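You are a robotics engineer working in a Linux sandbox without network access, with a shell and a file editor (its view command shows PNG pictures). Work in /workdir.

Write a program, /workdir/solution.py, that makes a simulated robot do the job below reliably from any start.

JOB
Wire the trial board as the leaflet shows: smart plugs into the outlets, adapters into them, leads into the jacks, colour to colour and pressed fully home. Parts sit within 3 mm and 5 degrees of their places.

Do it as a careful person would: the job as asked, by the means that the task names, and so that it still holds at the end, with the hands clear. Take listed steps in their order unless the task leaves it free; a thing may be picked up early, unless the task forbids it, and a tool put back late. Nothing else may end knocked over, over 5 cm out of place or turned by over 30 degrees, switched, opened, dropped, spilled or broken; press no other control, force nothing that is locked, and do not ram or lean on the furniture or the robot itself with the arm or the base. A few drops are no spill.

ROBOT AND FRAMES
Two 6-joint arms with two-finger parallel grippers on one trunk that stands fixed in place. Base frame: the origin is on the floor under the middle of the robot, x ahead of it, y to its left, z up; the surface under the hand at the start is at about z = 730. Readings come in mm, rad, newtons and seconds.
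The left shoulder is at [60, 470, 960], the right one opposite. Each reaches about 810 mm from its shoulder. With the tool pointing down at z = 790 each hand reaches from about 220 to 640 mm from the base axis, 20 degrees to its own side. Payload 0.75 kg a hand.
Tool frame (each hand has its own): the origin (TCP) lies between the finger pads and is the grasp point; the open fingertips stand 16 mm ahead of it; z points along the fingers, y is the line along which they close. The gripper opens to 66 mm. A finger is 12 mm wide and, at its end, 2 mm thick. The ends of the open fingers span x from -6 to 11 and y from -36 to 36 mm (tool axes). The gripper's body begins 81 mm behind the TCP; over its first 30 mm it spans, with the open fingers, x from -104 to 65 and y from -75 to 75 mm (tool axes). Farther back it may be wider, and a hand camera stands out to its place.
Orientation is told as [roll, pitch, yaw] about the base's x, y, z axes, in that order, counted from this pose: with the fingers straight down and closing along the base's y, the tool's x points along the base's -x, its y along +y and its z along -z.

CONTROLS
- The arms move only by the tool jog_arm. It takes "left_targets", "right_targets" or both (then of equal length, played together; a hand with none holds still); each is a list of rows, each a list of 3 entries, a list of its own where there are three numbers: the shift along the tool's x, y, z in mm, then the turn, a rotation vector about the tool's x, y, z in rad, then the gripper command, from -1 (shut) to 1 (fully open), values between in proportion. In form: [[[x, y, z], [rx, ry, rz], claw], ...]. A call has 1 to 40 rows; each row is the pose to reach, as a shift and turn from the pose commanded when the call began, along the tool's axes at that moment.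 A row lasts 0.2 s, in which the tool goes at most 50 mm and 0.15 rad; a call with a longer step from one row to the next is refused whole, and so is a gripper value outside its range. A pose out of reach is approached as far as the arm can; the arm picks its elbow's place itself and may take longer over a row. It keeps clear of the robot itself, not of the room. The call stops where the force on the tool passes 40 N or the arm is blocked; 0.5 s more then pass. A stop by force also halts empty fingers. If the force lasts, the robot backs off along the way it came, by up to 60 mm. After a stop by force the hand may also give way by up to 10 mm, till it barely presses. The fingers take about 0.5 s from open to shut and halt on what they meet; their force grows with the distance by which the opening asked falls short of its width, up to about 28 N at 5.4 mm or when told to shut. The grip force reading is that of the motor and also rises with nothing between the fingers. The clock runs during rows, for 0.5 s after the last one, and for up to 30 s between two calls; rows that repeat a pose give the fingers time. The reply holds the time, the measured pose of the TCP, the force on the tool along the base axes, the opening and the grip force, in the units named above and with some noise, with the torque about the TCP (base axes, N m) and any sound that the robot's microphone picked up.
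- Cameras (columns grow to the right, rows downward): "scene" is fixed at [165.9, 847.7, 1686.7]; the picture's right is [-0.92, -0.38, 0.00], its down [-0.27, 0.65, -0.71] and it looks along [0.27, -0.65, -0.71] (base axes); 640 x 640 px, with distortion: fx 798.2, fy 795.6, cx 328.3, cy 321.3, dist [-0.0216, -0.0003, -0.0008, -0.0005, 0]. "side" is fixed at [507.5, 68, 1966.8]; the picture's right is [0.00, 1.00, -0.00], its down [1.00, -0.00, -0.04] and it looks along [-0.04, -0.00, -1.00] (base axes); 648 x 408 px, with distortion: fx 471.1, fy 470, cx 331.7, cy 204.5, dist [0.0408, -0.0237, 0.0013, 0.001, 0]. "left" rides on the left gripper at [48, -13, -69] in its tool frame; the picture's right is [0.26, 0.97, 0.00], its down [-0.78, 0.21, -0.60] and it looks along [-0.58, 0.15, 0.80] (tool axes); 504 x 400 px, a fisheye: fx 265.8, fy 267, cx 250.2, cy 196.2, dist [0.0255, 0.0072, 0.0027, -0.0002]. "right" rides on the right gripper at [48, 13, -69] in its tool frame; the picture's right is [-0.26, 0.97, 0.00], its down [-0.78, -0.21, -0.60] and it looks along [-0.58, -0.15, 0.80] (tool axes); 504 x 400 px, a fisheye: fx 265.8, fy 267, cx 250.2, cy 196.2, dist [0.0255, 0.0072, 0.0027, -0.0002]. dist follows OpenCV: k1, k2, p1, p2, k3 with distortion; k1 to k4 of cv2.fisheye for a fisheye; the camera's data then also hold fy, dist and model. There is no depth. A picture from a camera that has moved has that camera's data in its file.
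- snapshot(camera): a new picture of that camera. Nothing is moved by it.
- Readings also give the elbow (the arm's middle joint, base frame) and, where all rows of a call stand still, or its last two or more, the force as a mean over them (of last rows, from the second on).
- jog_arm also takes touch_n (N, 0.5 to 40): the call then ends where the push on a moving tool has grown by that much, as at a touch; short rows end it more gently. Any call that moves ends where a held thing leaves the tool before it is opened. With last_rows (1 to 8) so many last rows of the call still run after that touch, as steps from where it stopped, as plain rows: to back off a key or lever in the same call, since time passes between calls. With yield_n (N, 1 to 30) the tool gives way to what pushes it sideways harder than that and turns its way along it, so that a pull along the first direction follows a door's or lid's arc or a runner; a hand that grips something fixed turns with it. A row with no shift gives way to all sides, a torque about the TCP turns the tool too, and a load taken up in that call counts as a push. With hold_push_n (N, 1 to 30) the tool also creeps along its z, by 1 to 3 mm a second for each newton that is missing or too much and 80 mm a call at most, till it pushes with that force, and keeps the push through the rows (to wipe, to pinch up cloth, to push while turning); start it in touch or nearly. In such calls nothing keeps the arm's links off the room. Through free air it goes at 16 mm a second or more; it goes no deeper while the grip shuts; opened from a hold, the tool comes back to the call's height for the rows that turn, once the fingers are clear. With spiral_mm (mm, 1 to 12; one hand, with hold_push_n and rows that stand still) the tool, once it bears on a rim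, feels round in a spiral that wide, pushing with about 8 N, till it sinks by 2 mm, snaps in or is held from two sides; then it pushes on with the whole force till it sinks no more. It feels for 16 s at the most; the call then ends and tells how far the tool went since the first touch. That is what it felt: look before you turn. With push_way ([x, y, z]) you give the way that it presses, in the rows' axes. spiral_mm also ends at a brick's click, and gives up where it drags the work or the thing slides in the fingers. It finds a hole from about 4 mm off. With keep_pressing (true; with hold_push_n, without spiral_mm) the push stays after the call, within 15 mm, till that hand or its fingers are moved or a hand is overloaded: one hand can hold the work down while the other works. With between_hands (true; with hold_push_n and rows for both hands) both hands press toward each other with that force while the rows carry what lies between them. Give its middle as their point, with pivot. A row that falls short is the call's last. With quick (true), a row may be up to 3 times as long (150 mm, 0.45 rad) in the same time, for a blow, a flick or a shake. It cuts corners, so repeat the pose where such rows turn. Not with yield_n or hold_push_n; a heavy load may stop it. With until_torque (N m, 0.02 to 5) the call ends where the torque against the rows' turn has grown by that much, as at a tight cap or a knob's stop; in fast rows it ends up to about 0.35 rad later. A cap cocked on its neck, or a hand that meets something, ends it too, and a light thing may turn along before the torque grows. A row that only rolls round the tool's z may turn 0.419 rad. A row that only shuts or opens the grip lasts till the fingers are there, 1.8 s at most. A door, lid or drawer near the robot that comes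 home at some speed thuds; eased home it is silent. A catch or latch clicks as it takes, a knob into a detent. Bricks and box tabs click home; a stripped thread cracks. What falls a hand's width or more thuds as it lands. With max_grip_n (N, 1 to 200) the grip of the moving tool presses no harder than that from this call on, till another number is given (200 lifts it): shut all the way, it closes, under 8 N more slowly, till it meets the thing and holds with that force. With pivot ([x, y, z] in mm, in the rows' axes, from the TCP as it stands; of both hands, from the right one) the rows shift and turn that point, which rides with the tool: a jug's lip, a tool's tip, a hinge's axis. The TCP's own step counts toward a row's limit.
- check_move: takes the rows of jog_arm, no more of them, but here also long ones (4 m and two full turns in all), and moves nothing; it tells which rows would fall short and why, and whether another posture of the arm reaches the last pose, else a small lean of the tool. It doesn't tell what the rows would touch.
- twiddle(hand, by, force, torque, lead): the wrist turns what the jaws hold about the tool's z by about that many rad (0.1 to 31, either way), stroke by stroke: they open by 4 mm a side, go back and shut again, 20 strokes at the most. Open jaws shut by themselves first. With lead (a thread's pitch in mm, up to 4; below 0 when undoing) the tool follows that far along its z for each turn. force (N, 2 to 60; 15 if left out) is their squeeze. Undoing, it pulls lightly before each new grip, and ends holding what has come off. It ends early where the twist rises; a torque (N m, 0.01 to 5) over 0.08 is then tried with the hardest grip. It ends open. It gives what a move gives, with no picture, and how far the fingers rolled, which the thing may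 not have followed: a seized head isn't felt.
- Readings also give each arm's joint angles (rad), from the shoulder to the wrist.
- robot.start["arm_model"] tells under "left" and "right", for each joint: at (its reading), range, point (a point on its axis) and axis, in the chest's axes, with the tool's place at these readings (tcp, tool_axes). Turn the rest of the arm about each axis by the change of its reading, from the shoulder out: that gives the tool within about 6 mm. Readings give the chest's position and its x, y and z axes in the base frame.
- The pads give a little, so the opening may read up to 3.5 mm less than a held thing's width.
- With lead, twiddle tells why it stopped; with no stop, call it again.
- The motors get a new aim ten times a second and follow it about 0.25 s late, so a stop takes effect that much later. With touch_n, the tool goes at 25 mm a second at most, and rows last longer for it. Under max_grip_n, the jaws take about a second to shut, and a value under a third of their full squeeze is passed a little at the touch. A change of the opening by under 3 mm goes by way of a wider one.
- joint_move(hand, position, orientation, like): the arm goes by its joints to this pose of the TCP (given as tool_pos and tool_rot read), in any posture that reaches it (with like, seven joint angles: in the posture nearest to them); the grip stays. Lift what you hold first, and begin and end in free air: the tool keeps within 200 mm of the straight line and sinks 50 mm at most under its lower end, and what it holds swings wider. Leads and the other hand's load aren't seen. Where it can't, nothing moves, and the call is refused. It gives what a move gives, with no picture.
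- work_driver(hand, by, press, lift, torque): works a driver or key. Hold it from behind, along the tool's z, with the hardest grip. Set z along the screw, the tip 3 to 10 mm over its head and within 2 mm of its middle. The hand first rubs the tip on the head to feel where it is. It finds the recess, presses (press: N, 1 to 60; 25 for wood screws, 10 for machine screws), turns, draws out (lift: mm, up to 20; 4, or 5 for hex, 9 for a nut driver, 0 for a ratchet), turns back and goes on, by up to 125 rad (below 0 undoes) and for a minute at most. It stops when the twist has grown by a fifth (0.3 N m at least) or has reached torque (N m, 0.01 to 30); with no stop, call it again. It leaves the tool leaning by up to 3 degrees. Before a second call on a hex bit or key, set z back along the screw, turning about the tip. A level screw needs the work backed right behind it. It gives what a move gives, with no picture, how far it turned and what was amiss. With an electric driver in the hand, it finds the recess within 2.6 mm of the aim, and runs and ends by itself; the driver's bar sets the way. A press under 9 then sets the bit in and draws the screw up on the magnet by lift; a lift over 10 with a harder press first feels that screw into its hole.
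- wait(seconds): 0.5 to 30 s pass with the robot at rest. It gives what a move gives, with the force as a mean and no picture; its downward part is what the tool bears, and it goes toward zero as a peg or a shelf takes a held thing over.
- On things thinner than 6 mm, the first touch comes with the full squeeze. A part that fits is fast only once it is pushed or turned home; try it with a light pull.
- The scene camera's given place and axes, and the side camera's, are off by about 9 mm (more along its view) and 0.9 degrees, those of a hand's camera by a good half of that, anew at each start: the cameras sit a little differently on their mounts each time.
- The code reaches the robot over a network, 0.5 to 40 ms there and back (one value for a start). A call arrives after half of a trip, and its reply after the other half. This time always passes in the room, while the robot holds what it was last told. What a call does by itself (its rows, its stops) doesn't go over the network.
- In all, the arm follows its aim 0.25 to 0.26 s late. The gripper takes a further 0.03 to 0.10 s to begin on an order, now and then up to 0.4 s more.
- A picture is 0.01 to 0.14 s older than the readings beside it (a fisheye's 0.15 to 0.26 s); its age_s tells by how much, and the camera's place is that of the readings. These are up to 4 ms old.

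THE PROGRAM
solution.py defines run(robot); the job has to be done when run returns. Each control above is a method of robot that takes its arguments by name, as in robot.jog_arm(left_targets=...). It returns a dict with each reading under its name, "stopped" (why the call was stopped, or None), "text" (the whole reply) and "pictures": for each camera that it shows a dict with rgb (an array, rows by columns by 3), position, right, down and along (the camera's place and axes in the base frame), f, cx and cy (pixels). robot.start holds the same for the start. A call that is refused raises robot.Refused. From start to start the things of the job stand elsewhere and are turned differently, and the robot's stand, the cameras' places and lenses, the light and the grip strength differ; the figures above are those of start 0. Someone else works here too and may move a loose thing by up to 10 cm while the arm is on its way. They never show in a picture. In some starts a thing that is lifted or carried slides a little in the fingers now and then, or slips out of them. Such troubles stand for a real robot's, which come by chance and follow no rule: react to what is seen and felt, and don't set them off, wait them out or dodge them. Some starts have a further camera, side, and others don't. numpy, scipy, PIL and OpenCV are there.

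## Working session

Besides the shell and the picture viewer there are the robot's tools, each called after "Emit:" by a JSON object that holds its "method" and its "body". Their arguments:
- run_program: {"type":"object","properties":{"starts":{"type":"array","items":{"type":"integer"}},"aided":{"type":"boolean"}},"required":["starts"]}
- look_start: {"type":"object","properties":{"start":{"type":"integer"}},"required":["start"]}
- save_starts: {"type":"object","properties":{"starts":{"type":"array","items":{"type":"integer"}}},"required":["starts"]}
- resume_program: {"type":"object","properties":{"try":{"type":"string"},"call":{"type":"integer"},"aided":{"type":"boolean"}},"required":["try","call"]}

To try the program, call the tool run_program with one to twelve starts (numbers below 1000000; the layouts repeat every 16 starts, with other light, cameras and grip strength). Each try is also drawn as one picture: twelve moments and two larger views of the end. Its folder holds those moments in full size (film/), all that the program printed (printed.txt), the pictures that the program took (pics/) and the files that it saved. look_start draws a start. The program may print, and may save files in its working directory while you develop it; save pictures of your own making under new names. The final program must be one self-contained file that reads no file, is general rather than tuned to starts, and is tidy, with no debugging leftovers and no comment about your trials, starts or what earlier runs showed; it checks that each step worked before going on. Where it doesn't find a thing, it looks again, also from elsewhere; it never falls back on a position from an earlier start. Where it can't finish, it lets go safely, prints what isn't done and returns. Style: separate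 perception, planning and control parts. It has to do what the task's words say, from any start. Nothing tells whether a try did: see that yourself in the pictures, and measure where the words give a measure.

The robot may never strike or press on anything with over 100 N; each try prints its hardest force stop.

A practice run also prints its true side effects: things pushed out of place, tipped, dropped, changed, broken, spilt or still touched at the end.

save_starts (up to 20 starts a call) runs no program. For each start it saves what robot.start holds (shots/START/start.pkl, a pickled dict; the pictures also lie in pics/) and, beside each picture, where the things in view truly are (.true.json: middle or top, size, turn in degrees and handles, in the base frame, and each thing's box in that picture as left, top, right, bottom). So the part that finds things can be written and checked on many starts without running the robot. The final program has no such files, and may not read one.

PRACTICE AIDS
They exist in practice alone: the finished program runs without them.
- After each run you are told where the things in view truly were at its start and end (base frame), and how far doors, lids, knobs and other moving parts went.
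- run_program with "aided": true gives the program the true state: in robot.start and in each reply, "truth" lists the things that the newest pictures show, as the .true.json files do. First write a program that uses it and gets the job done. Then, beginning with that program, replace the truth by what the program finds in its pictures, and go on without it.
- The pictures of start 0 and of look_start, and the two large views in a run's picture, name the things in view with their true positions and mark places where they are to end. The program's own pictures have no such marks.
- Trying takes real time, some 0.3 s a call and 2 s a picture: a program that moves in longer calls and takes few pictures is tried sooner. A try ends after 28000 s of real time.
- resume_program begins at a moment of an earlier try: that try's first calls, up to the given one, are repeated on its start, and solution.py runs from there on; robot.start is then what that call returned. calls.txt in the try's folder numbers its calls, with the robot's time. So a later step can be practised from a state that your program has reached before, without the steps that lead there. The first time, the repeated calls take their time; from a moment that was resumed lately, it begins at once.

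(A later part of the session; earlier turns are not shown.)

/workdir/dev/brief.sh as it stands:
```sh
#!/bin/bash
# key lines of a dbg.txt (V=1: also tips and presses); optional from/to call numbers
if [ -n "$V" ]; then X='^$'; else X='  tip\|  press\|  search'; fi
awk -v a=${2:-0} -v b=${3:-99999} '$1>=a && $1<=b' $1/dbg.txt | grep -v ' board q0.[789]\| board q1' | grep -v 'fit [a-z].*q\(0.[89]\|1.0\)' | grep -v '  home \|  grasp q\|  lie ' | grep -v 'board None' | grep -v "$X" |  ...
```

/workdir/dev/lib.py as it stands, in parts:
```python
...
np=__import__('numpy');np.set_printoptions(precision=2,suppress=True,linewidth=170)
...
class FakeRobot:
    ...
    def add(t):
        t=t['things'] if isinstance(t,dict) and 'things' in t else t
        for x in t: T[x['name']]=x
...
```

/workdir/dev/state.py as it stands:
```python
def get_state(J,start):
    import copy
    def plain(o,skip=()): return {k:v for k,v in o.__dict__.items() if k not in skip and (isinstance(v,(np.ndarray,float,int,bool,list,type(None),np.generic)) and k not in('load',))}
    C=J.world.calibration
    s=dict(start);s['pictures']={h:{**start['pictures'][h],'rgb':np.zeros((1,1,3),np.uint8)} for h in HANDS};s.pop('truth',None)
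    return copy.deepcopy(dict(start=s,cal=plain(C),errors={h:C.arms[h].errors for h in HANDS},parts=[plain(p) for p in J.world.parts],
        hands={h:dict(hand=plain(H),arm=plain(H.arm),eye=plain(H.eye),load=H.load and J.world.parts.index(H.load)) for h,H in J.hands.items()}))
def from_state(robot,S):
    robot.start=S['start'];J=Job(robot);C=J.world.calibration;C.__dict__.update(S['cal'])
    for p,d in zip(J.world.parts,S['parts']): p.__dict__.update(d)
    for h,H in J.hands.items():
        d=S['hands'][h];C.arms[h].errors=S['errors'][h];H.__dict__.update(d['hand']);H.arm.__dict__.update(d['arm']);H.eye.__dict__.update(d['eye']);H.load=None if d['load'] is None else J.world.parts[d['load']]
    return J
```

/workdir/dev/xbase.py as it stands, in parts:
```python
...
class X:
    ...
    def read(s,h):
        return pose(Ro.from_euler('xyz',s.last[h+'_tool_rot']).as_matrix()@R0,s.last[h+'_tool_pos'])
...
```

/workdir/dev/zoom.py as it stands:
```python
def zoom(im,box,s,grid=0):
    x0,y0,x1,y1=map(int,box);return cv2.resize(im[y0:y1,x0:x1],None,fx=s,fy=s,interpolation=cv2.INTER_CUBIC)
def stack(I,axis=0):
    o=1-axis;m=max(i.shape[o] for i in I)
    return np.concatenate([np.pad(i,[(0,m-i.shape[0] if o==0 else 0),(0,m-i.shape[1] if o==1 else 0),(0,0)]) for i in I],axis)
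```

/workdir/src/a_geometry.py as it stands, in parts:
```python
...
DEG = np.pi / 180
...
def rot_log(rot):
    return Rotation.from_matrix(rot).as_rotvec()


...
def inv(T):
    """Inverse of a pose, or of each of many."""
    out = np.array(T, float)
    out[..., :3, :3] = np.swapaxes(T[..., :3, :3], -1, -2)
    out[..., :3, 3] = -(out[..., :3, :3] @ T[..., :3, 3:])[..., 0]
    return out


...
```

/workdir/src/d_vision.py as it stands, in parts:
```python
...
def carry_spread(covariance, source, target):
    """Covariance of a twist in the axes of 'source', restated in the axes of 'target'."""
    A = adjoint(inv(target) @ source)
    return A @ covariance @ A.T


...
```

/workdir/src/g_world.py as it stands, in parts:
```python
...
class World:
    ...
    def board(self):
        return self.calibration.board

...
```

```bash
cd /workdir; awk '($1>=200 && $1<=214) || ($1>=238 && $1<=296)' runs/018_start33/dbg.txt | sed 's/  */ /g' | cut -c1-150 | grep -v 'board+\|grasp q' | head -90; echo; for r in runs/018_start* runs/017_start*; do echo -n "$r: "; grep -o ' board q[0-9.]* n[0-9]* s[0-9]*' $r/dbg.txt | sed 's/.*s//' | sort -n | tail -8 | tr '\n' ' '; echo " None: $(grep -c 'board+ None' $r/dbg.txt)"; done
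```

```text
200 board q0.89 n241 s0
200 fit green smart plug q0.90 n189 sup0.27 x1 d [-0.1 -0.1 -0.4] [ 0. 0.4 -0.1] z770 roll-0
200 lie green smart plug [-0.4 -0.2 0.2] [-0.1 0.2 0. ]
200 SEAT green smart plug [-0.4 -0.2 0.2] [-0.1 0.2 0. ] seated snapped
200 PICK blue adapter left at [663.8 254.8 750.5] y-0 up[-0. -0. 1.] g[-3.3 0. 25.5] pitch 23
202 fit blue adapter q0.98 n243 sup0.82 x1 d [ 4.8 -3.7 0.2] [ 0.2 -0.4 0.3] z751 roll-0
204 home 2 [ 0. -0.2 -1. ] 0.3 trim [-2.1 -4.6 3.4 2.4 1.9 -1.4]
205 fit blue adapter q0.98 n257 sup0.80 x1 d [ 0.7 -0. 0.1] [-0.1 -0.1 0.1] z751 roll-0
209 fit blue adapter q0.87 n266 sup0.78 x2 d [1.1 3.9 0.8] [-0.4 0.1 -0.5] z779 roll-1
212 INSERT blue adapter left gap 29.6 grasp [ 0.5 -22.9 0.4]
214 board q0.90 n388 s2
214 tip [-1.2 -1.1] d 19.9 rot [-0.4 -0.3 -0.1] F [ 2.3 -2.8 3.4] snaps 3
238 board q0.91 n397 s0
238 tip [-0.4 0.3] d -13.6 rot [-0.2 -0.2 0.1] F [ 6.8 -5.6 21.2] snaps 4
238 press 0
242 board q0.92 n459 s0
242 fit blue adapter q0.98 n271 sup0.78 x1 d [ 0.3 -0.4 -0.1] [ 0.1 0.2 -0.1] z808 roll-0
242 lie blue adapter [-0.2 -0. -0. ] [-0.1 -0. -0. ]
242 SEAT blue adapter [-0.2 -0. -0. ] [-0.1 -0. -0. ] seated snapped
242 LOCATE blue barrel plug
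244 board q0.94 n207 s12
244 search blue ba q0.99 m45=45 red bar q0.99 m48=48 1s
246 board q0.94 n225 s13
246 search blue ba q0.99 m44=45 red bar q0.99 m53=53 1s
248 board q0.93 n130 s11
248 search blue ba q0.97 m44=45 red bar q0.95 m31=53 1s
248 PICK blue barrel plug left at [354.4 234.9 740.2] y155 up[-0. 0. 1.] g[-19.6 0. 14.5] pitch 8*
250 fit blue barrel plug q0.96 n115 sup0.89 x4 d [-3.1 0.1 2.6] [75.7 -0.8 -1.7] z739 roll77
252 home 2 [ 0.9 -0.1 0.2] 0.1 trim [-1. -3.8 7.1 -1.2 -9. -0.1]
253 fit blue barrel plug q0.97 n112 sup0.89 x4 d [-1.1 0.3 1.3] [13.1 -1. 0.6] z738 roll1
257 fit blue barrel plug q0.94 n39 sup0.91 x4 d [0.1 0.1 1.6] [ 0.1 -2.8 0.1] z765 roll0
257 PUT_DOWN [297.7 -63.2 736.3] y-100 up[0. 0. 1.] gap 11.7
263 search blue ba q0.90 m48=48 1s
263 PICK red adapter left at [662. 337.6 750.8] y1 up[-0. 0. 1.] g[-2.2 0. 25.5] pitch 15
265 fit red adapter q0.94 n269 sup0.77 x2 d [12.4 -8.2 6. ] [-0.7 -0.4 -0.8] z757 roll-0
267 home 2 [ 0. -0.3 -0.5] 0.2 trim [ 0.1 -10.3 17. 1.6 -14. -3.1]
268 fit red adapter q0.93 n254 sup0.75 x1 d [0.7 0.1 1.2] [-0. -0.3 -0.1] z758 roll-0
272 fit red adapter q0.95 n240 sup0.76 x1 d [1.8 0.1 0.6] [0.4 0.6 0.3] z779 roll0
274 INSERT red adapter left gap 30.3 grasp [ -0.4 -15.9 -0.2]
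276 board None
276 tip [-0.9 -0.5] d 19.6 rot [-0.4 -0. -0.1] F [ 2.3 -2.3 4.2] snaps 4
279 home 3 [-0.4 -1.8 2.9] 0.5 trim [ 5.5 10.7 -1.8 3. -2.8 1.2]
280 board None
280 tip [-0.8 -1.2] d 7.4 rot [-0.1 -0.3 -0.3] F [ 3.6 -5.7 14.7] snaps 4
283 home 3 [-0.3 -0.8 4. ] 0.7 trim [10. 34.2 -1.5 1.6 -6.3 -0.7]
284 board None
284 tip [-0.8 -0.6] d 6.9 rot [-0.3 -0.5 -0.1] F [-2.8 -3.7 20.7] snaps 4
287 home 3 [ 2.7 -0.7 3.7] 0.8 trim [ 8.6 40. 7.5 -5.6 -7.8 3.3]
288 board None
288 tip [ 2.2 -0.8] d 6.8 rot [-0.4 -0.1 -0.2] F [-4.6 0.7 27. ] snaps 4
291 home 3 [ 2.5 -0.8 3.7] 0.6 trim [ 5.2 40. 7.7 -2.2 -10.5 -6.9]
292 SLID q0.98 [-1. 0. 0.3] [ 0.2 3.8 -0.5]
292 board None
292 tip [ 0.1 -0.6] d 6.8 rot [-0.1 3.4 -0.3] F [-3.7 -1.8 28.8] snaps 4
294 board None
294 tip [ 3.9 -1. ] d 6.7 rot [-0.5 4.4 -0.4] F [-6.8 3.1 36.5] snaps 4
294 press 13
295 PRINT stopped in row 9 (left hand): the force on the tool passed its limit at 40 N (the readings are from after the stop); the commanded pose is n

runs/018_start32: 2 2 2 2 2 2 2 3  None: 0
runs/018_start33: 27 28 28 30 31 31 33 37  None: 286
runs/018_start34: 1 1 1 1 1 2 2 3  None: 0
runs/018_start36: 1 1 1 2 2 2 2 8  None: 0
runs/018_start37: 1 1 1 1 2 2 2 4  None: 0
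runs/018_start38: 2 2 2 2 3 4 5 6  None: 0
runs/018_start40: 2 2 2 2 3 3 4 4  None: 0
runs/018_start43: 1 1 2 2 2 2 2 5  None: 0
runs/018_start45: 1 2 2 2 3 3 4 13  None: 0
runs/018_start46: 2 2 3 3 4 4 4 5  None: 0
runs/018_start51: 2 2 2 3 3 3 4 4  None: 0
runs/018_start61: 1 1 1 1 1 1 2 2  None: 0
runs/017_start17: 2 2 2 2 3 4 4 6  None: 0
runs/017_start18: 1 1 1 1 1 1 2 3  None: 0
runs/017_start19: 3 4 4 4 4 5 6 11  None: 0
runs/017_start20: 2 2 2 2 2 2 3 4  None: 0
runs/017_start21: 1 2 2 2 3 4 6 12  None: 0
runs/017_start23: 1 1 1 2 2 2 2 4  None: 0
runs/017_start25: 1 1 1 1 2 2 2 2  None: 0
runs/017_start26: 1 2 2 2 2 3 3 4  None: 0
runs/017_start27: 2 2 3 3 3 3 5 5  None: 0
runs/017_start28: 2 2 2 2 3 3 4 8  None: 0
runs/017_start30: 2 2 2 3 3 3 4 5  None: 0
runs/017_start31: 2 2 2 2 2 2 3 7  None: 0
```

```bash
cd /workdir; cat > dev/q2.py <<'E'
exec(open('/workdir/dev/lib.py').read());exec(open('/workdir/dev/state.py').read())
class R: pass
def job(n): return from_state(R(),pickle.load(open(f'{sys.argv[1]}/ckpt_{n}.pkl','rb')))
A=job(sys.argv[2]);CA=A.world.calibration
seen=set()
for n in sys.argv[2:]:
    C=job(n).world.calibration
    a=A.hands['left'].arm.angles
    print('ckpt',n,'tool in board',(inv(C.board)@C.arms['left'].tool(a))[:3,3],'board',C.board[:2,3],'err',C.arms['left'].errors[:6]/DEG,C.arms['left'].errors[6:12]*1e3)
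    for h,ang,s,w in C.sightings:
        k=tuple(np.round(ang,5))
        if k in seen or h!='left': continue
        seen.add(k)
        tool=CA.arms[h].tool(ang);true=CA.board@inv(s);t=np.r_[true[:3,3]-tool[:3,3],rot_log(true[:3,:3]@tool[:3,:3].T)/DEG]
        sd=np.sqrt(np.diag(carry_spread(np.linalg.inv(w),s,np.eye(4))))
        print('  ',h,np.round(ang,2),'true-model',np.round(t,1),'sd',np.round(sd[:3],1))
E
timeout 100 python3 dev/q2.py runs/018_start33 200 263 387 421 1557 2>&1 | cut -c1-170 | tail -70
```

```text
ckpt 200 tool in board [  4.6   61.3  111.37] board [503.23 138.73] err [ 0.58 -1.16  0.74  0.2   0.05 -0.85] [ 0.    0.82  1.59 -3.58  6.23  0.  ]
   left [-0.83  0.69  1.1  -0.    1.36 -0.82] true-model [ 1.4  0.6 -0.2 -0.1  0.1 -0.1] sd [1.1 0.9 0.9]
   left [-0.89  0.7   1.39  0.36  0.72 -0.87] true-model [-0.6 -0.2  0.2 -0.   0.1  0.1] sd [0.7 0.6 0.6]
   left [-0.88  1.01  1.03  0.55  0.84 -1.2 ] true-model [ 0.1 -0.3  2.4 -0.  -0.1  0. ] sd [0.6 0.6 0.6]
   left [-0.88  1.04  1.01  0.55  0.82 -1.21] true-model [-0.2  0.3 -0.2  0.1  0.1 -0. ] sd [0.6 0.6 0.6]
   left [-0.88  1.04  1.02  0.55  0.82 -1.21] true-model [-0.1  0.3 -0.4  0.1  0.1  0. ] sd [0.6 0.6 0.6]
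   left [-0.88  1.04  1.01  0.56  0.82 -1.22] true-model [-0.2  0.2 -0.1  0.1  0.   0. ] sd [0.6 0.6 0.6]
   left [-0.88  1.03  1.01  0.55  0.82 -1.21] true-model [ 0.4  0.2  0.3  0.  -0.  -0. ] sd [0.6 0.6 0.6]
   left [-0.91  0.95  1.08  0.55  0.84 -1.23] true-model [ 0.1 -0.1 -0.9  0.  -0.  -0. ] sd [0.6 0.6 0.6]
   left [-0.8   1.09  0.87  0.18  0.96 -0.9 ] true-model [-0.   0.2 -0.3 -0.   0.  -0. ] sd [0.6 0.6 0.6]
   left [-0.84  1.01  0.83  0.22  1.09 -0.93] true-model [-0.3 -0.3 -0.3 -0.  -0.1 -0.1] sd [0.6 0.6 0.6]
   left [-0.65  1.05  0.81 -0.02  1.24 -0.65] true-model [-0.1  0.   0.6  0.   0.   0. ] sd [0.7 0.6 0.6]
   left [-0.65  1.07  0.83 -0.02  1.21 -0.64] true-model [-0.1  0.2 -0.5  0.1  0.   0. ] sd [0.6 0.6 0.6]
   left [-0.65  1.07  0.83 -0.01  1.2  -0.64] true-model [-0.2 -0.2  0.   0.   0.   0. ] sd [0.6 0.6 0.6]
   left [-0.65  1.07  0.84 -0.02  1.18 -0.64] true-model [ 0.  -0.  -0.2  0.  -0.   0. ] sd [0.6 0.6 0.6]
   left [-0.65  1.06  0.85 -0.01  1.19 -0.64] true-model [ 0.3  0.1 -0.1 -0.  -0.   0. ] sd [0.6 0.6 0.6]
   left [-0.65  1.02  0.83 -0.02  1.23 -0.63] true-model [ 0.1 -0.1 -0.4 -0.  -0.1 -0. ] sd [0.7 0.6 0.6]
   left [-0.55  1.01  0.89 -0.02  1.32 -0.56] true-model [-0.  -0.1  0.4 -0.   0.   0. ] sd [1.3 0.8 0.9]
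   left [-0.56  0.95  1.06  0.02  1.13 -0.55] true-model [-0.   0.1 -0.  -0.   0.   0. ] sd [0.8 0.6 0.7]
   left [-0.56  0.94  1.08  0.01  1.1  -0.54] true-model [ 0.1 -0.4  0.1 -0.1 -0.   0. ] sd [0.7 0.6 0.7]
   left [-0.56  0.91  1.05  0.01  1.18 -0.55] true-model [ 0.3 -0.1  0.  -0.   0.   0. ] sd [0.8 0.7 0.6]
ckpt 263 tool in board [  4.81  61.42 111.08] board [502.48 135.8 ] err [ 0.57 -0.18  2.05 -0.12 -0.05 -0.89] [  0.    -0.83  -6.45 -16.71  -3.34  -0.  ]
   left [-0.85  0.97  0.91  0.35  1.01 -1.  ] true-model [-0.7 -0.7  0.6  0.   0.1 -0.2] sd [0.7 0.6 0.6]
   left [-0.86  0.99  0.92  0.36  0.99 -1.01] true-model [-0.5 -0.3  0.2  0.1 -0.1 -0.1] sd [0.7 0.6 0.7]
   left [-0.85  0.99  0.92  0.35  0.99 -1.01] true-model [-0.3 -0.3  0.   0.  -0.1 -0.1] sd [0.7 0.6 0.7]
   left [-0.86  0.99  0.92  0.36  0.99 -1.02] true-model [-0.4  0.   0.1  0.  -0.1 -0.1] sd [0.7 0.6 0.7]
   left [-0.85  0.99  0.93  0.35  0.99 -1.01] true-model [ 0.   0.   0.4  0.1 -0.1 -0. ] sd [0.7 0.6 0.7]
   left [-0.88  0.92  0.96  0.35  1.01 -1.03] true-model [-0.  -0.2 -0.1  0.  -0.  -0.1] sd [0.8 0.6 0.6]
   left [-0.32  0.37  1.94 -0.49  0.77  1.62] true-model [-0.   4.8 -2.6 -0.5  0.5  0.2] sd [0.8 1.  1.4]
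   left [-0.38  0.41  1.93 -0.51  0.74  1.59] true-model [ 0.   5.7 -3.9 -0.4  0.6  0.3] sd [0.8 0.8 1.3]
   left [-0.96  0.47  1.84  0.47  0.84 -1.78] true-model [-2.7  2.5 -3.7  0.7  0.9  0. ] sd [3.  3.1 2.6]
ckpt 387 tool in board [  4.12  61.51 111.21] board [500.19 140.27] err [ 0.87  0.12  2.86 -0.44 -0.43 -0.42] [ 0.   -2.22 -6.18 -2.19 -3.19  0.  ]
   left [-0.78  0.79  1.34  0.51  0.68 -1.13] true-model [-3.2  1.6 -4.7  0.3  0.6  0.3] sd [1.1 1.  0.7]
   left [-0.81  0.77  1.42  0.8   0.6  -1.4 ] true-model [-2.3  3.6 -7.2  0.3  0.1  0.1] sd [0.9 0.7 0.8]
   left [-0.81  0.78  1.4   0.74  0.63 -1.34] true-model [-2.8  3.7 -6.7  0.2  0.2  0.1] sd [0.9 0.7 0.8]
   left [-0.81  0.79  1.39  0.72  0.63 -1.33] true-model [-2.5  3.7 -7.1  0.3  0.1  0.1] sd [0.8 0.7 0.7]
   left [-0.81  0.79  1.37  0.7   0.65 -1.3 ] true-model [-2.7  3.9 -6.5  0.2  0.1  0.1] sd [0.8 0.7 0.7]
   left [-0.86  0.71  1.45  0.74  0.67 -1.39] true-model [-1.9  3.5 -6.9  0.3  0.1  0. ] sd [1.  0.7 0.8]
   left [-0.27  0.36  1.98 -0.48  0.78  1.67] true-model [ 0.   4.5 -4.8 -0.7  0.3  0.1] sd [0.8 1.2 1.5]
ckpt 421 tool in board [  3.44  61.58 111.17] board [498.56 140.3 ] err [ 0.72  0.06  2.77 -0.35 -0.63 -0.35] [ 0.   -2.87 -3.37  1.56 17.72  0.  ]
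   left [-0.62  0.73  1.33  0.18  0.86 -0.7 ] true-model [-4.1  3.2 -4.2  0.3  0.3  0.2] sd [1.4 1.2 0.8]
   left [-0.62  0.75  1.33  0.19  0.83 -0.71] true-model [-4.2  3.3 -4.9  0.2  0.3  0.2] sd [1.1 1.1 0.7]
   left [-0.61  0.75  1.32  0.19  0.83 -0.71] true-model [-4.1  3.1 -4.9  0.2  0.2  0.2] sd [1.2 1.1 0.8]
   left [-0.63  0.68  1.34  0.19  0.89 -0.72] true-model [-3.1  3.1 -5.   0.3  0.2  0.2] sd [1.4 1.2 0.8]
ckpt 1557 tool in board [  3.01  61.72 110.89] board [501.72 143.19] err [ 1.2   0.18  2.16 -0.35 -0.56 -0.37] [ 0.   -3.15 -0.36 -1.58 23.59  0.  ]
   left [-1.2   0.73  1.35  0.06  0.7  -0.16] true-model [ 0.6  5.2 -4.5 -0.   0.6  0.1] sd [3.  2.9 2.8]
```

```bash
cd /workdir; for s in 36 40 46 51 61; do echo "== $s"; dev/brief.sh runs/018_start$s | grep -n -B4 -A5 'PRINT [^D]' | grep -v 'fit [a-z]*[SAB] q0.7' | cut -d: -f2- | sed 's/^[0-9]*-//' | cut -c1-125; done 2>&1 | head -170
```

```text
== 36
68 PICK redS right at [319.4 -12.3 795.5] y-139 up[0.5 0 -0.8] pitch -128
70 fit redS q0.65 n175 sup0.68 x10 d [1. 0.3 -2.8] [-0.7 -13.4 -1.2] z798 roll178
73 fit FAILED redS q0.22 n155 sup-0.27 x10 d [-2.2 22.4 19.6] [84.6 2.4 -4.] z780 roll-98
73 PRINT the redS is not where it was
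73 LOCATE redS
75 PICK redS left at [284.4 -42. 756.6] y-132 up[-1. 0 -0.] pitch 68
84 PUT_DOWN [318.5 40 745.2] y0 up[-0.6 0 0.8] gap 35.6
90 PICK redS left at [318.5 40.6 746.5] y1 up[-0.6 0 0.8] pitch 23
98 INSERT redS left gap 35.4 grasp [0.2 -22.5 0.1]
-
363 INSERT blueB right gap 11.9 grasp [-0.2 -14.5 -0.6]
380 SEAT blueB [-0.6 -0.1 -0.1] [-0.1 0 -0.6] seated snapped
380 PICK redB right at [265.4 -32.1 736.2] y-106 pitch 15
388 INSERT redB right gap 11.9 grasp [-0.4 -14.2 1.3]
409 PRINT stopped in row 3 (right hand): 40 N 
412 SEAT redB [-1.8 -0.8 -1.2] [-12. -1.2 -1.6] NOT SEATED snapped
412 PICK redB right at [495.5 -190.1 770.1] y-1 up[0 -0.2 1.] pitch 15
420 INSERT redB right gap 11.8 grasp [-0.2 -12.2 -0.5]
427 SEAT redB [-0.4 -0.3 -0.5] [1.1 -0.8 -0.3] seated snapped
427 LOCATE greenB
432 PICK greenB left at [323. 287.8 736.9] y114 up[0 0.2 1.] pitch 15*
441 PUT_DOWN [297.7 -33.2 736.3] y-100 gap 11.8
447 PICK greenB right at [295.5 -33.6 738.5] y-100 pitch 15
457 INSERT greenB right gap 11.6 grasp [0.2 -14.2 0.5]
471 PRINT stopped in row 4 (right hand): 40 N 
474 SEAT greenB [-1.2 -0.2 -0.7] [2.3 -0.5 -0.6] seated snapped
474 INSPECT 
 all nine plugs are seated.
== 40
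64 PICK redS right at [358.7 -459.8 749.7] y-22 pitch 0
73 fit redS q0.67 n208 sup0.21 x3 d [0 0 -0.1] [0 -0.1 -0.1] z779 roll1
73 PUT_DOWN [286.7 45.7 745.2] y-60 up[-0.6 0 0.8] gap 35.2
79 PICK redS left at [285.1 45.3 744.6] y-60 up[-0.6 0 0.8] pitch 23
82 PRINT the redS has moved
82 PICK redS left at [295.2 37.3 782.9] y122 up[0.6 0 -0.8] pitch -135
84 PRINT the redS has moved
84 PICK redS left at [287. 50.5 744.4] y-59 up[-0.6 0 0.8] pitch 23
93 INSERT redS left gap 35.2 grasp [0.2 -22.6 0.1]
108 PRINT stopped in row 5 (left hand): 40 N 
111 SEAT redS [-0.1 0.2 0.1] [-0.3 0.3 0.4] seated snapped
111 PICK greenS right at [388.6 -397.1 750.9] y-22 pitch -8
122 PUT_DOWN [337.5 0 746.] y0 up[0.4 0 0.9] gap 35.2
128 PICK greenS left at [336.6 -1.8 746.] y0 up[0.4 0 0.9] pitch 8
137 INSERT greenS left gap 35.0 grasp [1.1 -7.7 -0.]
== 46
49 PICK redS right at [524.1 -416.9 749.3] y-34 pitch 8
58 PUT_DOWN [286.7 45.7 745.2] y-60 up[-0.6 0 0.8] gap 34.6
64 PICK redS left at [287. 42.6 743.7] y-60 up[-0.6 0 0.8] pitch 30
73 INSERT redS left gap 35.2 grasp [-0.3 -29.8 -0.2]
74 PRINT stopped in row 15 (left hand): the held thing left the tool
77 LOCATE redS
80 fit FAILED redS q0.57 n69 sup0.15 x3 d [-9.4 5. -5.9] [-2.4 -12.1 -0.9] z769 roll-2
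82 fit FAILED redS q0.25 n124 sup-0.51 x3 d [-2.7 -4.3 -14.6] [5.9 8.4 0.9] z760 roll6
82 PICK redS right at [377.6 -6.8 767.2] y-168 up[0 0 -1.] pitch -142
92 PUT_DOWN [360.9 35.1 766.] y-80 up[0 0 -1.] gap 35.3
-
113 PICK redS left at [370.6 135.5 756.5] y25 up[-1. 0 -0.] pitch 68
122 PUT_DOWN [353.5 120 745.2] y0 up[-0.6 0 0.8] gap 35.3
124 fit FAILED redS q0.10 n132 sup0.50 x3 d [3.5 -0.2 0.9] [0.5 -2.3 0.2] z769 roll0
124 grasp FAILED
124 PRINT the redS is not to be seen in the hand
125 LAY_ASIDE 
130 LOCATE redS
132 PICK redS left at [340.8 118.4 744.9] y2 up[-0.6 0 0.8] pitch 30
141 INSERT redS left gap 35.3 grasp [-0.5 -30 -0.3]
143 SLID q0.93 [2.7 -0.3 -5.8] [-0.4 0.9 -0.2]
-
526 PICK greenB right at [296.5 -35.5 737.9] y-101 pitch 15
535 INSERT greenB right gap 11.8 grasp [-0.5 -14.8 -0.]
537 SLID q0.90 [0.9 -0.7 -0.7] [-1. -13.4 -2.8]
553 SLID q0.88 [-5.2 -0.9 0.5] [-0.6 -2. -0.3]
554 PRINT stopped in row 3 (right hand): 40 N 
557 SEAT greenB [-4.8 -0.8 -5.3] [-15.7 -3.8 -1.7] NOT SEATED NO SNAP
557 PICK greenB right at [498.4 -146. 766.] y-1 up[0.1 -0.3 1.] pitch 23
566 INSERT greenB right gap 11.7 grasp [0.6 -20.2 0.8]
573 SEAT greenB [-1.2 -0.7 0.2] [-10.7 -0.7 -0.7] seated snapped
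573 INSPECT 
== 51
48 PICK redS right at [543. -458.9 748.3] y4 pitch 8
57 PUT_DOWN [286.7 45.7 745.2] y-60 up[-0.6 0 0.8] gap 35.5
63 PICK redS left at [286.7 47.1 745.] y-60 up[-0.6 0 0.8] pitch 23
72 INSERT redS left gap 35.5 grasp [-0.7 -22.1 -0.4]
73 PRINT stopped in row 7 (left hand): the held thing left the tool
76 LOCATE redS
80 PICK redS left at [319.9 -2.5 745.6] y-53 up[0.4 0 0.9] pitch -8
90 PUT_DOWN [283.9 117.8 745.2] y20 up[-0.6 0 0.8] gap 35.6
== 61
149 SEAT greenS [-0.1 0 0.1] [-0.1 0.5 0.3] seated snapped
149 PICK blueA left at [696.3 271.5 750.5] y6 pitch 38
159 INSERT blueA left gap 30.0 grasp [-0.4 -37.5 -0.1]
181 SLID q0.88 [1. -0.1 0.5] [-0.5 -3.3 -0.2]
181 PRINT a pose is out of the left arm's reach
185 SEAT blueA [-0.7 0.3 3.8] [-0.6 -4.2 -0.4] NOT SEATED NO SNAP
185 PICK blueA right at [498.8 -31.9 811.3] y-0 up[0.1 0 1.] pitch 23
194 INSERT blueA right gap 30.4 grasp [-0.7 -22.8 0.3]
205 SEAT blueA [0.5 0.2 0.] [-0.1 -0.4 0.1] seated snapped
205 LOCATE blueB
210 PICK blueB left at [348.4 166.5 737.5] y102 up[0 -0.1 1.] pitch 30*
218 PRINT no way to put down the blueB
219 LAY_ASIDE 
224 LOCATE blueB
226 PICK blueB right at [302.1 34.1 739.2] y77 pitch 15*
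235 PUT_DOWN [297.7 -213.2 736.3] y-100 gap 11.9
241 PICK redA left at [687.2 355.4 750.5] y7 pitch 23
```

```bash
cd /workdir; sed -n '/^class Outline/,$p' src/d_vision.py
```

```text
class Outline:
    """The edge points of one body that a picture should show, with the looks on either side of them."""

    def __init__(self, photo, camera, bodies, index):
        shape, T = bodies[index]
        self.photo = photo
        lens = photo.lens
        view = inv(camera) @ T
        points = apply(view, shape.edge_points)
        steps = shape.edge_steps @ view[:3, :3].T
        pixels = lens.project(points)
        length = norm(lens.project(points + steps) - pixels)
        stride = np.clip(np.floor(2.0 / np.maximum(length, 1e-3)), 1, 4)
        keep = np.flatnonzero(lens.contains(pixels, 5) & (points[:, 2] > 0.3 * norm(points))
                              & (length > 0.1) & (np.arange(len(points)) % stride == 0))
        ray = unit(points[keep])
        across = unit(np.cross(steps[keep], ray)) / lens.focal[0]
        offsets = np.array([-2.2, -0.4, 0.4, 2.2])
        rays = unit(ray + offsets[:, None, None] * across).reshape(-1, 3) @ camera[:3, :3].T
        depth, body, solid, material, upward = (a.reshape(4, -1) for a in cast_scene(bodies, camera[:3, 3], rays))
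        looks = photo.expected(material, upward)
        own = (body[1:3] == index) & (solid[1:3] == shape.edge_owner[keep])
        in_sight = own.any(0) & (depth[1:3].max(0) > 0.995 * norm(points[keep]) - 0.5)
        contrast = norm((looks[2] - looks[1]) / LOOK_SPREAD)
        crowding = np.maximum(norm((looks[0] - looks[1]) / LOOK_SPREAD), norm((looks[3] - looks[2]) / LOOK_SPREAD))
        finger = material == MATERIALS.index("finger")
        masked = finger.any(0) & (shape.materials[0] != MATERIALS.index("finger"))
        good = in_sight & (contrast > 0.55) & (crowding < 0.6 * contrast) & ~masked
        keep = keep[good]
        self.points, self.steps = shape.edge_points[keep], shape.edge_steps[keep]
        self.sample_index = keep
        self.looks = looks[1:3, good]
        self.known = material[1:3, good] != UNKNOWN
        self.materials = material[1:3, good]
        self.upward = upward[1:3, good]
        crease = (material[1] == material[2])[good]
        self.weight = np.minimum(length[keep] * stride[keep] / 3, 1) * np.where(crease, 0.25, 1)
        self.weight *= np.clip(contrast[good] / 2, 0.3, 1)

    def __len__(self):
        return len(self.points)

    def search(self, view, reach):
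        """Scores each place across each edge, up to 'reach' pixels off, as being that edge."""
        lens = self.photo.lens
        pixels = lens.project(apply(view, self.points))
        along = unit(lens.project(apply(view, self.points + 0.01 * self.steps)) - pixels)
        self.origin, self.normal = pixels, np.column_stack([along[:, 1], -along[:, 0]])
        offsets = np.arange(-reach - 2, reach + 2.01, 0.5)
        places = pixels[:, None] + offsets[:, None] * self.normal[:, None]
        colours = (self.photo.sample(places - 0.7 * along[:, None]) + self.photo.sample(places + 0.7 * along[:, None])) / 2
        slope = norm(colours[:, 5:-3] - colours[:, 3:-5])
        sides = look_features(colours[:, :-8]), look_features(colours[:, 8:])
        score = np.ones_like(slope)
        dimming = np.minimum(*(wanted[:, :1] - seen[..., 0] for seen, wanted in zip(sides, self.looks)))
        shadow = (0.7 * np.clip(dimming, 0, 1) * self.known.all(0)[:, None])[..., None] * (1, 0, 0)
        for seen, wanted, known in zip(sides, self.looks, self.known):
            tint = wanted[:, None] * (0, 1, 1)
            paling = np.clip(dot(wanted[:, None] - seen, tint) / (dot(tint, tint) + 1e-6), -0.2, 0.4)
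            misfit = (((seen + shadow + paling[..., None] * tint - wanted[:, None]) / LOOK_SPREAD) ** 2).sum(-1)
            score *= np.maximum(1 / (1 + misfit / 6) ** 2, np.where(known, 0.0, 0.4)[:, None])
        change = (sides[1] - sides[0]) / LOOK_SPREAD
        wanted = ((self.looks[1] - self.looks[0]) / LOOK_SPREAD)[:, None]
        agreement = (change * unit(wanted)).sum(-1)
        score *= np.clip(agreement / np.clip(0.4 * norm(wanted), 0.3, 2.0), 0, 1)
        before, here, after = slope[:, :-2], slope[:, 1:-1], slope[:, 2:]
        peak = (here >= before) & (here > after) & lens.contains(places[:, 5:-5], 2)
        levels = colours[:, 1:-9].mean(-1), colours[:, 9:-1].mean(-1)
        self.brightening = (levels[1] - levels[0]) / (levels[1] + levels[0] + 0.05)
        summit = np.clip(0.25 * (after - before) / np.maximum(2 * here - before - after, 1e-6), -0.25, 0.25)
        self.offsets = offsets[5:-5] + summit + self.photo.glare * self.brightening
        self.scores = score[:, 1:-1] * peak * np.clip(here / np.maximum(slope.max(1, keepdims=True), 1e-6) * 3, 0, 1)

    def linearise(self, view):
        """How far each edge has moved across itself since the search, and its change with the body's twist."""
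        lens = self.photo.lens
        points = apply(view, self.points)
        pixels = lens.project(points)
        moved = ((pixels - self.origin) * self.normal).sum(1)
        pull = np.column_stack([((lens.project(points + 0.01 * axis) - pixels) * self.normal).sum(1) / 0.01
                                for axis in view[:3, :3].T])
        return moved, np.column_stack([pull, np.cross(self.points, pull)])

    def match(self, moved, width):
        """Soft choice of the edge found near each expected one: the gap to it and the trust in it."""
        gaps = self.offsets - moved[:, None]
        trust = self.scores / (1 + (gaps / width) ** 2) ** 2
        self.best = np.arange(len(gaps)), trust.argmax(1)
        return gaps[self.best], trust[self.best]


def support(photo, camera, shape, poses, only=None):
    """For many poses of a shape, or of only one material of it: the evidence and the area, in pixels."""
    points, normals, areas, materials = shape.skin()
    if only is not None:
        areas = areas * (materials == MATERIALS.index(only))
    evidence, lens = photo.evidence(), photo.lens
    scores, sizes = [], []
    for first in range(0, len(poses), 500):
        views = (inv(camera) @ poses[first:first + 500]).astype(np.float32)
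        turned = views[:, :3, :3].transpose(0, 2, 1)
        places = points.astype(np.float32) @ turned + views[:, None, :3, 3]
        facing = -((normals.astype(np.float32) @ turned) * places).sum(-1)
        pixels = lens.project(places)
        inside = lens.contains(pixels) & (places[..., 2] > 0)
        size = np.maximum(facing, 0) * inside * areas * lens.focal[0] ** 2 / np.maximum(norm(places), 20) ** 3
        u, v = np.moveaxis(np.rint(np.where(inside[..., None], pixels, 0)).astype(int), -1, 0)
        scores.append((size * evidence[materials, v, u]).sum(1))
        sizes.append((size * ~photo.hidden[v, u]).sum(1))
    return np.concatenate(scores), np.concatenate(sizes)


def twist_poses(twists):
    poses = np.tile(np.eye(4), (len(twists), 1, 1))
    poses[:, :3, :3], poses[:, :3, 3] = Rotation.from_rotvec(twists[:, 3:]).as_matrix(), twists[:, :3]
    return poses


def spread(shifts, turns):
    """Covariance of a twist, from its deviations in mm and degrees."""
    return np.diag(np.r_[np.broadcast_to(shifts, 3), np.broadcast_to(turns, 3) * DEG] ** 2)


def adjoint(T):
    """Carries a twist from the axes of T to the axes that T is given in."""
    A = np.zeros((6, 6))
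    A[:3, :3] = A[3:, 3:] = T[:3, :3]
    A[:3, 3:] = np.cross(T[:3, 3], T[:3, :3].T).T
    return A


def carry_spread(covariance, source, target):
    """Covariance of a twist in the axes of 'source', restated in the axes of 'target'."""
    A = adjoint(inv(target) @ source)
    return A @ covariance @ A.T


def coarse_fit(photo, camera, shape, guess, covariance, draws=600, rounds=6):
    """Random search around a guess for the pose with the most evidence."""
    random = np.random.default_rng(2)
    root = np.linalg.cholesky(covariance + 1e-12 * np.eye(6))
    mean, scatter = np.zeros(6), 1.5 * np.eye(6)
    for _ in range(rounds):
        draw = mean + random.standard_normal((draws, 6)) @ np.linalg.cholesky(scatter).T
        score, size = support(photo, camera, shape, guess @ twist_poses(draw @ root.T))
        best = draw[np.argsort(0.004 * size.mean() * (draw ** 2).sum(1) - score)[:max(12, draws // 25)]]
        mean, scatter = best.mean(0), np.cov(best.T) + 0.08 * scatter
    return guess @ twist_pose(root @ mean)


class Fit:
    """Pose of one body that puts its edges on those of a picture, given a guess and its covariance."""

    EDGE_ERROR = 0.8

    def __init__(self, photo, camera, bodies, index, covariance, start=None, reaches=(9, 4, 3)):
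        shape, guess = bodies[index]
        bodies = list(bodies)
        prior = np.linalg.inv(covariance)
        T = guess if start is None else start
        self.quality, self.count, self.information = 0.0, 0.0, np.zeros((6, 6))
        for reach in reaches:
            bodies[index] = (shape, T)
            self.outline = outline = Outline(photo, camera, bodies, index)
            if len(outline) < 8:
                break
            outline.search(inv(camera) @ T, reach)
            for width in np.array([0.6, 0.45, 0.3, 0.25]) * reach:
                moved, slopes = outline.linearise(inv(camera) @ T)
                gaps, trust = outline.match(moved, width)
                weight = outline.weight * trust / self.EDGE_ERROR ** 2
                self.information = slopes.T @ (weight[:, None] * slopes)
                pull = slopes.T @ (weight * gaps) - prior @ pose_twist(inv(guess) @ T)
                T = T @ twist_pose(np.linalg.solve(self.information + prior, pull))
            trust = outline.match(outline.linearise(inv(camera) @ T)[0], 2.0)[1]
            self.count = outline.weight.sum()
            self.quality = (outline.weight * np.minimum(trust / 0.3, 1)).sum() / self.count
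        self.pose, self.view = T, inv(camera) @ T
        self.covariance = np.linalg.inv(self.information + prior)
        offset = pose_twist(inv(guess) @ T)
        self.surprise = offset @ prior @ offset

    def glare(self):
        """The camera's glare that would fit this picture best, and the weight of that estimate."""
        outline = self.outline
        moved, slopes = outline.linearise(self.view)
        gaps, trust = outline.match(moved, 1.0)
        slopes = np.column_stack([slopes, -outline.brightening[outline.best]])
        weight = outline.weight * trust / self.EDGE_ERROR ** 2
        covariance = np.linalg.inv(slopes.T @ (weight[:, None] * slopes) + 1e-3 * np.eye(7))
        return outline.photo.glare + covariance[6] @ slopes.T @ (weight * gaps), 1 / covariance[6, 6]
```

```bash
cd /workdir; sed -n 1,45p src/a_geometry.py; sed -n '1,/^class Outline/p' src/d_vision.py; cat dev/rec.py dev/ed.py
```

```text
from functools import lru_cache

import numpy as np
import cv2
from scipy.spatial import ConvexHull
from scipy.spatial.transform import Rotation

# =============================================================================
# Geometry (mm, rad; poses are 4x4 matrices)
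# =============================================================================

DEG = np.pi / 180
EX, EY, EZ = np.eye(3)
TOOL_DOWN = np.diag([-1.0, 1.0, -1.0])


def pose(rot=None, pos=(0, 0, 0)):
    T = np.eye(4)
    if rot is not None:
        T[:3, :3] = rot
    T[:3, 3] = pos
    return T


def shift(x=0.0, y=0.0, z=0.0):
    return pose(None, (x, y, z))


def rot_exp(vector):
    return cv2.Rodrigues(np.asarray(vector, float))[0]


def rot_log(rot):
    return Rotation.from_matrix(rot).as_rotvec()


def turn(axis, angle):
    return pose(rot_exp(axis * angle))


def inv(T):
    """Inverse of a pose, or of each of many."""
    out = np.array(T, float)
    out[..., :3, :3] = np.swapaxes(T[..., :3, :3], -1, -2)
    out[..., :3, 3] = -(out[..., :3, :3] @ T[..., :3, 3:])[..., 0]
# =============================================================================
# Perception: matching shapes to pictures
# =============================================================================

UNKNOWN = MATERIALS.index("table")
LOOK_SPREAD = np.array([0.42, 0.09, 0.09])
USUAL_GLARE = 0.35  # pixels by which a bright face seems to reach into a black one


def look_features(rgb):
    """Log brightness and two chromas of colours that are given relative to the table's grey."""
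    total = rgb.sum(-1) + 0.15
    return np.stack([np.log(total / 3.15), (rgb[..., 0] - rgb[..., 1]) / total,
                     (rgb[..., 2] - (rgb[..., 0] + rgb[..., 1]) / 2) / total], -1)


class Photo:
    """A picture with its colours scaled so that the table reads (1, 1, 1)."""

    def __init__(self, picture, glare=USUAL_GLARE):
        self.lens = Lens(picture)
        self.glare = glare
        rgb = np.asarray(picture["rgb"], np.float32)
        some = cv2.blur(rgb, (5, 5))[::4, ::4].reshape(-1, 3)
        level = some.mean(1)
        plain = (some.max(1) - some.min(1) < 0.22 * level) & (level > 0.5 * np.percentile(level, 85))
        grey = np.median(some[plain], 0) if plain.sum() > 50 else np.full(3, np.median(level))
        self.grey = np.maximum(grey, 10)
        self.ceiling = 255 / self.grey
        self.rgb = cv2.GaussianBlur(rgb / self.grey, (0, 0), 0.6)
        self.hidden = np.zeros(rgb.shape[:2], bool)
        self._evidence = None

    def evidence(self):
        """For each material and pixel, from -1 to 1: how much the pixel speaks for that material."""
        if self._evidence is None:
            def ramp(value, low, high):
                return np.clip((value - low) / (high - low), 0, 1)

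            r, g, b = np.moveaxis(self.rgb, -1, 0)
            top = self.rgb.max(-1) + 0.06
            level = self.rgb.mean(-1)
            shares = {"red": ramp((r - np.maximum(g, b)) / top, 0.3, 0.45),
                      "green": ramp((g - np.maximum(r, b)) / top, 0.12, 0.26),
                      "blue": ramp((b - np.maximum(r, g)) / top, 0.15, 0.28)}
            coloured = np.max(list(shares.values()), 0)
            warm = ramp((r - b) / top, 0.08, 0.2) * (1 - coloured)
            plain = 1 - np.maximum(coloured, warm)
            maps = {colour: share - (1 - share) * ramp(level, 0.0, 0.25) for colour, share in shares.items()}
            bright = np.maximum(ramp(level, 1.08, 1.25), 0.4 * ramp(level / self.ceiling.mean(), 0.95, 0.99))
            maps["white"] = 0.5 * (plain * (ramp(level, 0.3, 0.55) + bright) - 1)
            maps["black"] = 0.5 * (2 * (1 - coloured) * (1 - 0.5 * warm) * ramp(level, 0.5, 0.3) - 1)
            maps["hole"] = 2 * ramp(level, 0.7, 0.3) - 1
            maps["wood"] = 0.2 * (2 * warm * ramp(level, 0.25, 0.4) - 1)
            maps["brown"] = 0.3 * (2 * warm * ramp(level, 0.85, 0.65) - 1)
            self._evidence = np.zeros((len(MATERIALS),) + level.shape, np.float32)
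            for name, value in maps.items():
                self._evidence[MATERIALS.index(name)] = value * ~self.hidden
        return self._evidence

    def hide(self, camera, bodies):
        """Marks the pixels that these bodies cover as telling nothing."""
        rays = self.lens.coarse_rays()
        depth = cast_scene(bodies, camera[:3, 3], rays.reshape(-1, 3) @ camera[:3, :3].T)[0]
        covered = cv2.dilate(np.isfinite(depth).reshape(rays.shape[:2]).astype(np.uint8), np.ones((3, 3)))
        self.hidden |= cv2.resize(covered, self.hidden.shape[::-1], interpolation=cv2.INTER_NEAREST) > 0
        self._evidence = None

    def hide_colours(self, camera, bodies):
        """Marks the coloured pixels that these bodies account for as telling nothing."""
        for colour in map(MATERIALS.index, COLOURS):
            painted = np.zeros(self.hidden.shape, np.uint8)
            for shape, T in bodies:
                for solid in shape.solids:
                    corners = apply(inv(camera) @ T, solid.corners)
                    if solid.material == colour and corners[:, 2].min() > 0:
                        cv2.fillConvexPoly(painted, cv2.convexHull(np.rint(self.lens.project(corners)).astype(np.int32)), 1)
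            self.hidden |= (cv2.dilate(painted, np.ones((11, 11))) > 0) & (self.evidence()[colour] > -0.5)
        self._evidence = None

    def sample(self, pixels):
        pixels = np.asarray(pixels, np.float32)
        flat = pixels.reshape(len(pixels), -1, 2)
        colours = cv2.remap(self.rgb, flat[..., 0], flat[..., 1], cv2.INTER_CUBIC, borderMode=cv2.BORDER_REPLICATE)
        return np.maximum(colours, 0).reshape(pixels.shape[:-1] + (3,))

    def expected(self, material, upward):
        shade = 0.68 + 0.32 * np.clip(upward, -0.5, 1)
        return look_features(np.minimum(LOOK_TABLE[material] * shade[..., None], self.ceiling))


def cast_scene(bodies, origin, rays):
    """First hit of each ray among (shape, pose) bodies: distance, body, solid, material, normal's z."""
    count = len(rays)
    depth, body, solid = np.full(count, np.inf), np.full(count, -1), np.zeros(count, int)
    material, upward = np.full(count, UNKNOWN), np.ones(count)
    for index, (shape, T) in enumerate(bodies):
        d, s, n = shape.cast(apply(inv(T), origin), rays @ T[:3, :3])
        hit = d < depth
        depth[hit], body[hit], solid[hit] = d[hit], index, s[hit]
        material[hit], upward[hit] = shape.materials[s[hit]], n[hit] @ T[2, :3]
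    return depth, body, solid, material, upward


class Outline:
import pickle as _pickle, time as _time
class Recorder:
    def __init__(s,robot):
        s._r=robot;s.start=robot.start;s.Refused=robot.Refused;s.log=[];s.tag='';s.probe=lambda:None
    def __getattr__(s,name):
        f=getattr(s._r,name)
        def g(**kw):
            r=f(**kw);s.log.append(dict(name=name,tag=s.tag,kw=kw,reply=dict(r)));return r
        return g
    def note(s,**kw): s.log.append(dict(name='note',tag=s.tag,**kw))
    def save(s): _pickle.dump(dict(start=dict(s.start),log=s.log),open('log.pkl','wb'))
def toolT(p,pitch=0,yaw=0,roll=0):
    return pose(rot_exp(EZ*yaw*DEG)@rot_exp(-EY*pitch*DEG)@rot_exp(EX*roll*DEG)@TOOL_DOWN,p)
def edit(p,*pairs):
    s=open(p).read()
    for a,b in pairs:
        assert s.count(a)==1,(p,a,s.count(a))
        s=s.replace(a,b)
    open(p,'w').write(s)
```

```bash
cd /workdir; awk '$1>=50 && $1<=76' runs/018_start36/dbg.txt | sed 's/  */ /g' | cut -c1-140 | grep -v 'home\|grasp q'; grep -n 'class Trouble' -A14 src/a_geometry.py
```

```text
50 board q0.97 n514 s0
50 tip [-0.2 0. ] d -15.6 rot [ 0.1 -0. 0.1] F [ 6.6 7.2 20.4] snaps 1
50 press 0
54 board q0.98 n639 s1
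54 fit blue smart plug q1.00 n181 sup0.44 x1 d [ 0. 0.1 -0.2] [-0. 0.1 -0. ] z770 roll0
54 lie blue smart plug [-0.2 0.1 0.2] [0. 0. 0.1]
54 SEAT blue smart plug [-0.2 0.1 0.2] [0. 0. 0.1] seated snapped
54 PICK red smart plug right at [ 647.4 -404.6 750.7] y30 up[-0. -0. 1.] g[-20.3 0. 28.5] pitch 23
56 fit red smart plug q0.99 n236 sup0.33 x1 d [ 4.1 -1.4 -0.8] [ 0.7 -0.1 0.5] z750 roll-0
58 fit red smart plug q1.00 n270 sup0.50 x1 d [0.4 0. 0.4] [ 0.2 -0.1 -0. ] z750 roll0
62 fit red smart plug q0.98 n245 sup0.29 x1 d [-0.6 0.3 -0.4] [0.2 0.1 0.5] z777 roll0
62 PUT_DOWN [285. -44.2 745.2] y40 up[-0.6 0. 0.8] gap 35.1
64 fit red smart plug q0.56 n213 sup0.30 x3 d [ -3.6 0.3 -14.3] [ 0.7 11. 0.5] z768 roll2
64 SLID q0.56 [ -3.6 0.3 -14.3] [ 0.7 11. 0.5]
68 fit red smart plug q0.72 n173 sup0.65 x10 d [ 8.3 2.3 68.2] [ -0.7 176.6 1.5] z796 roll179
68 PICK red smart plug right at [319.4 -12.3 795.5] y-139 up[ 0.5 0. -0.8] g[ 0.5 0. 10.7] pitch -128
70 fit red smart plug q0.65 n175 sup0.68 x10 d [ 1. 0.3 -2.8] [ -0.7 -13.4 -1.2] z798 roll178
73 fit FAILED red smart plug q0.22 n155 sup-0.27 x10 d [-2.2 22.4 19.6] [84.6 2.4 -4. ] z780 roll-98
73 PRINT the red smart plug is not where it was
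73 LOCATE red smart plug
75 board q0.91 n291 s1
75 search red sma q0.96 m82=82 3s
75 PICK red smart plug left at [284.4 -42. 756.6] y-132 up[-1. -0. -0.] g[-10.2 0. 23.8] pitch 68
160:class Trouble(Exception):
161-    """A step did not work out; the caller decides whether to try again."""
162-
163-
164-class Blocked(Trouble):
165-    """The robot stopped a move."""
166-
167-
168-class Missing(Trouble):
169-    """A thing was looked for all over the table in vain."""
170-
171-
```

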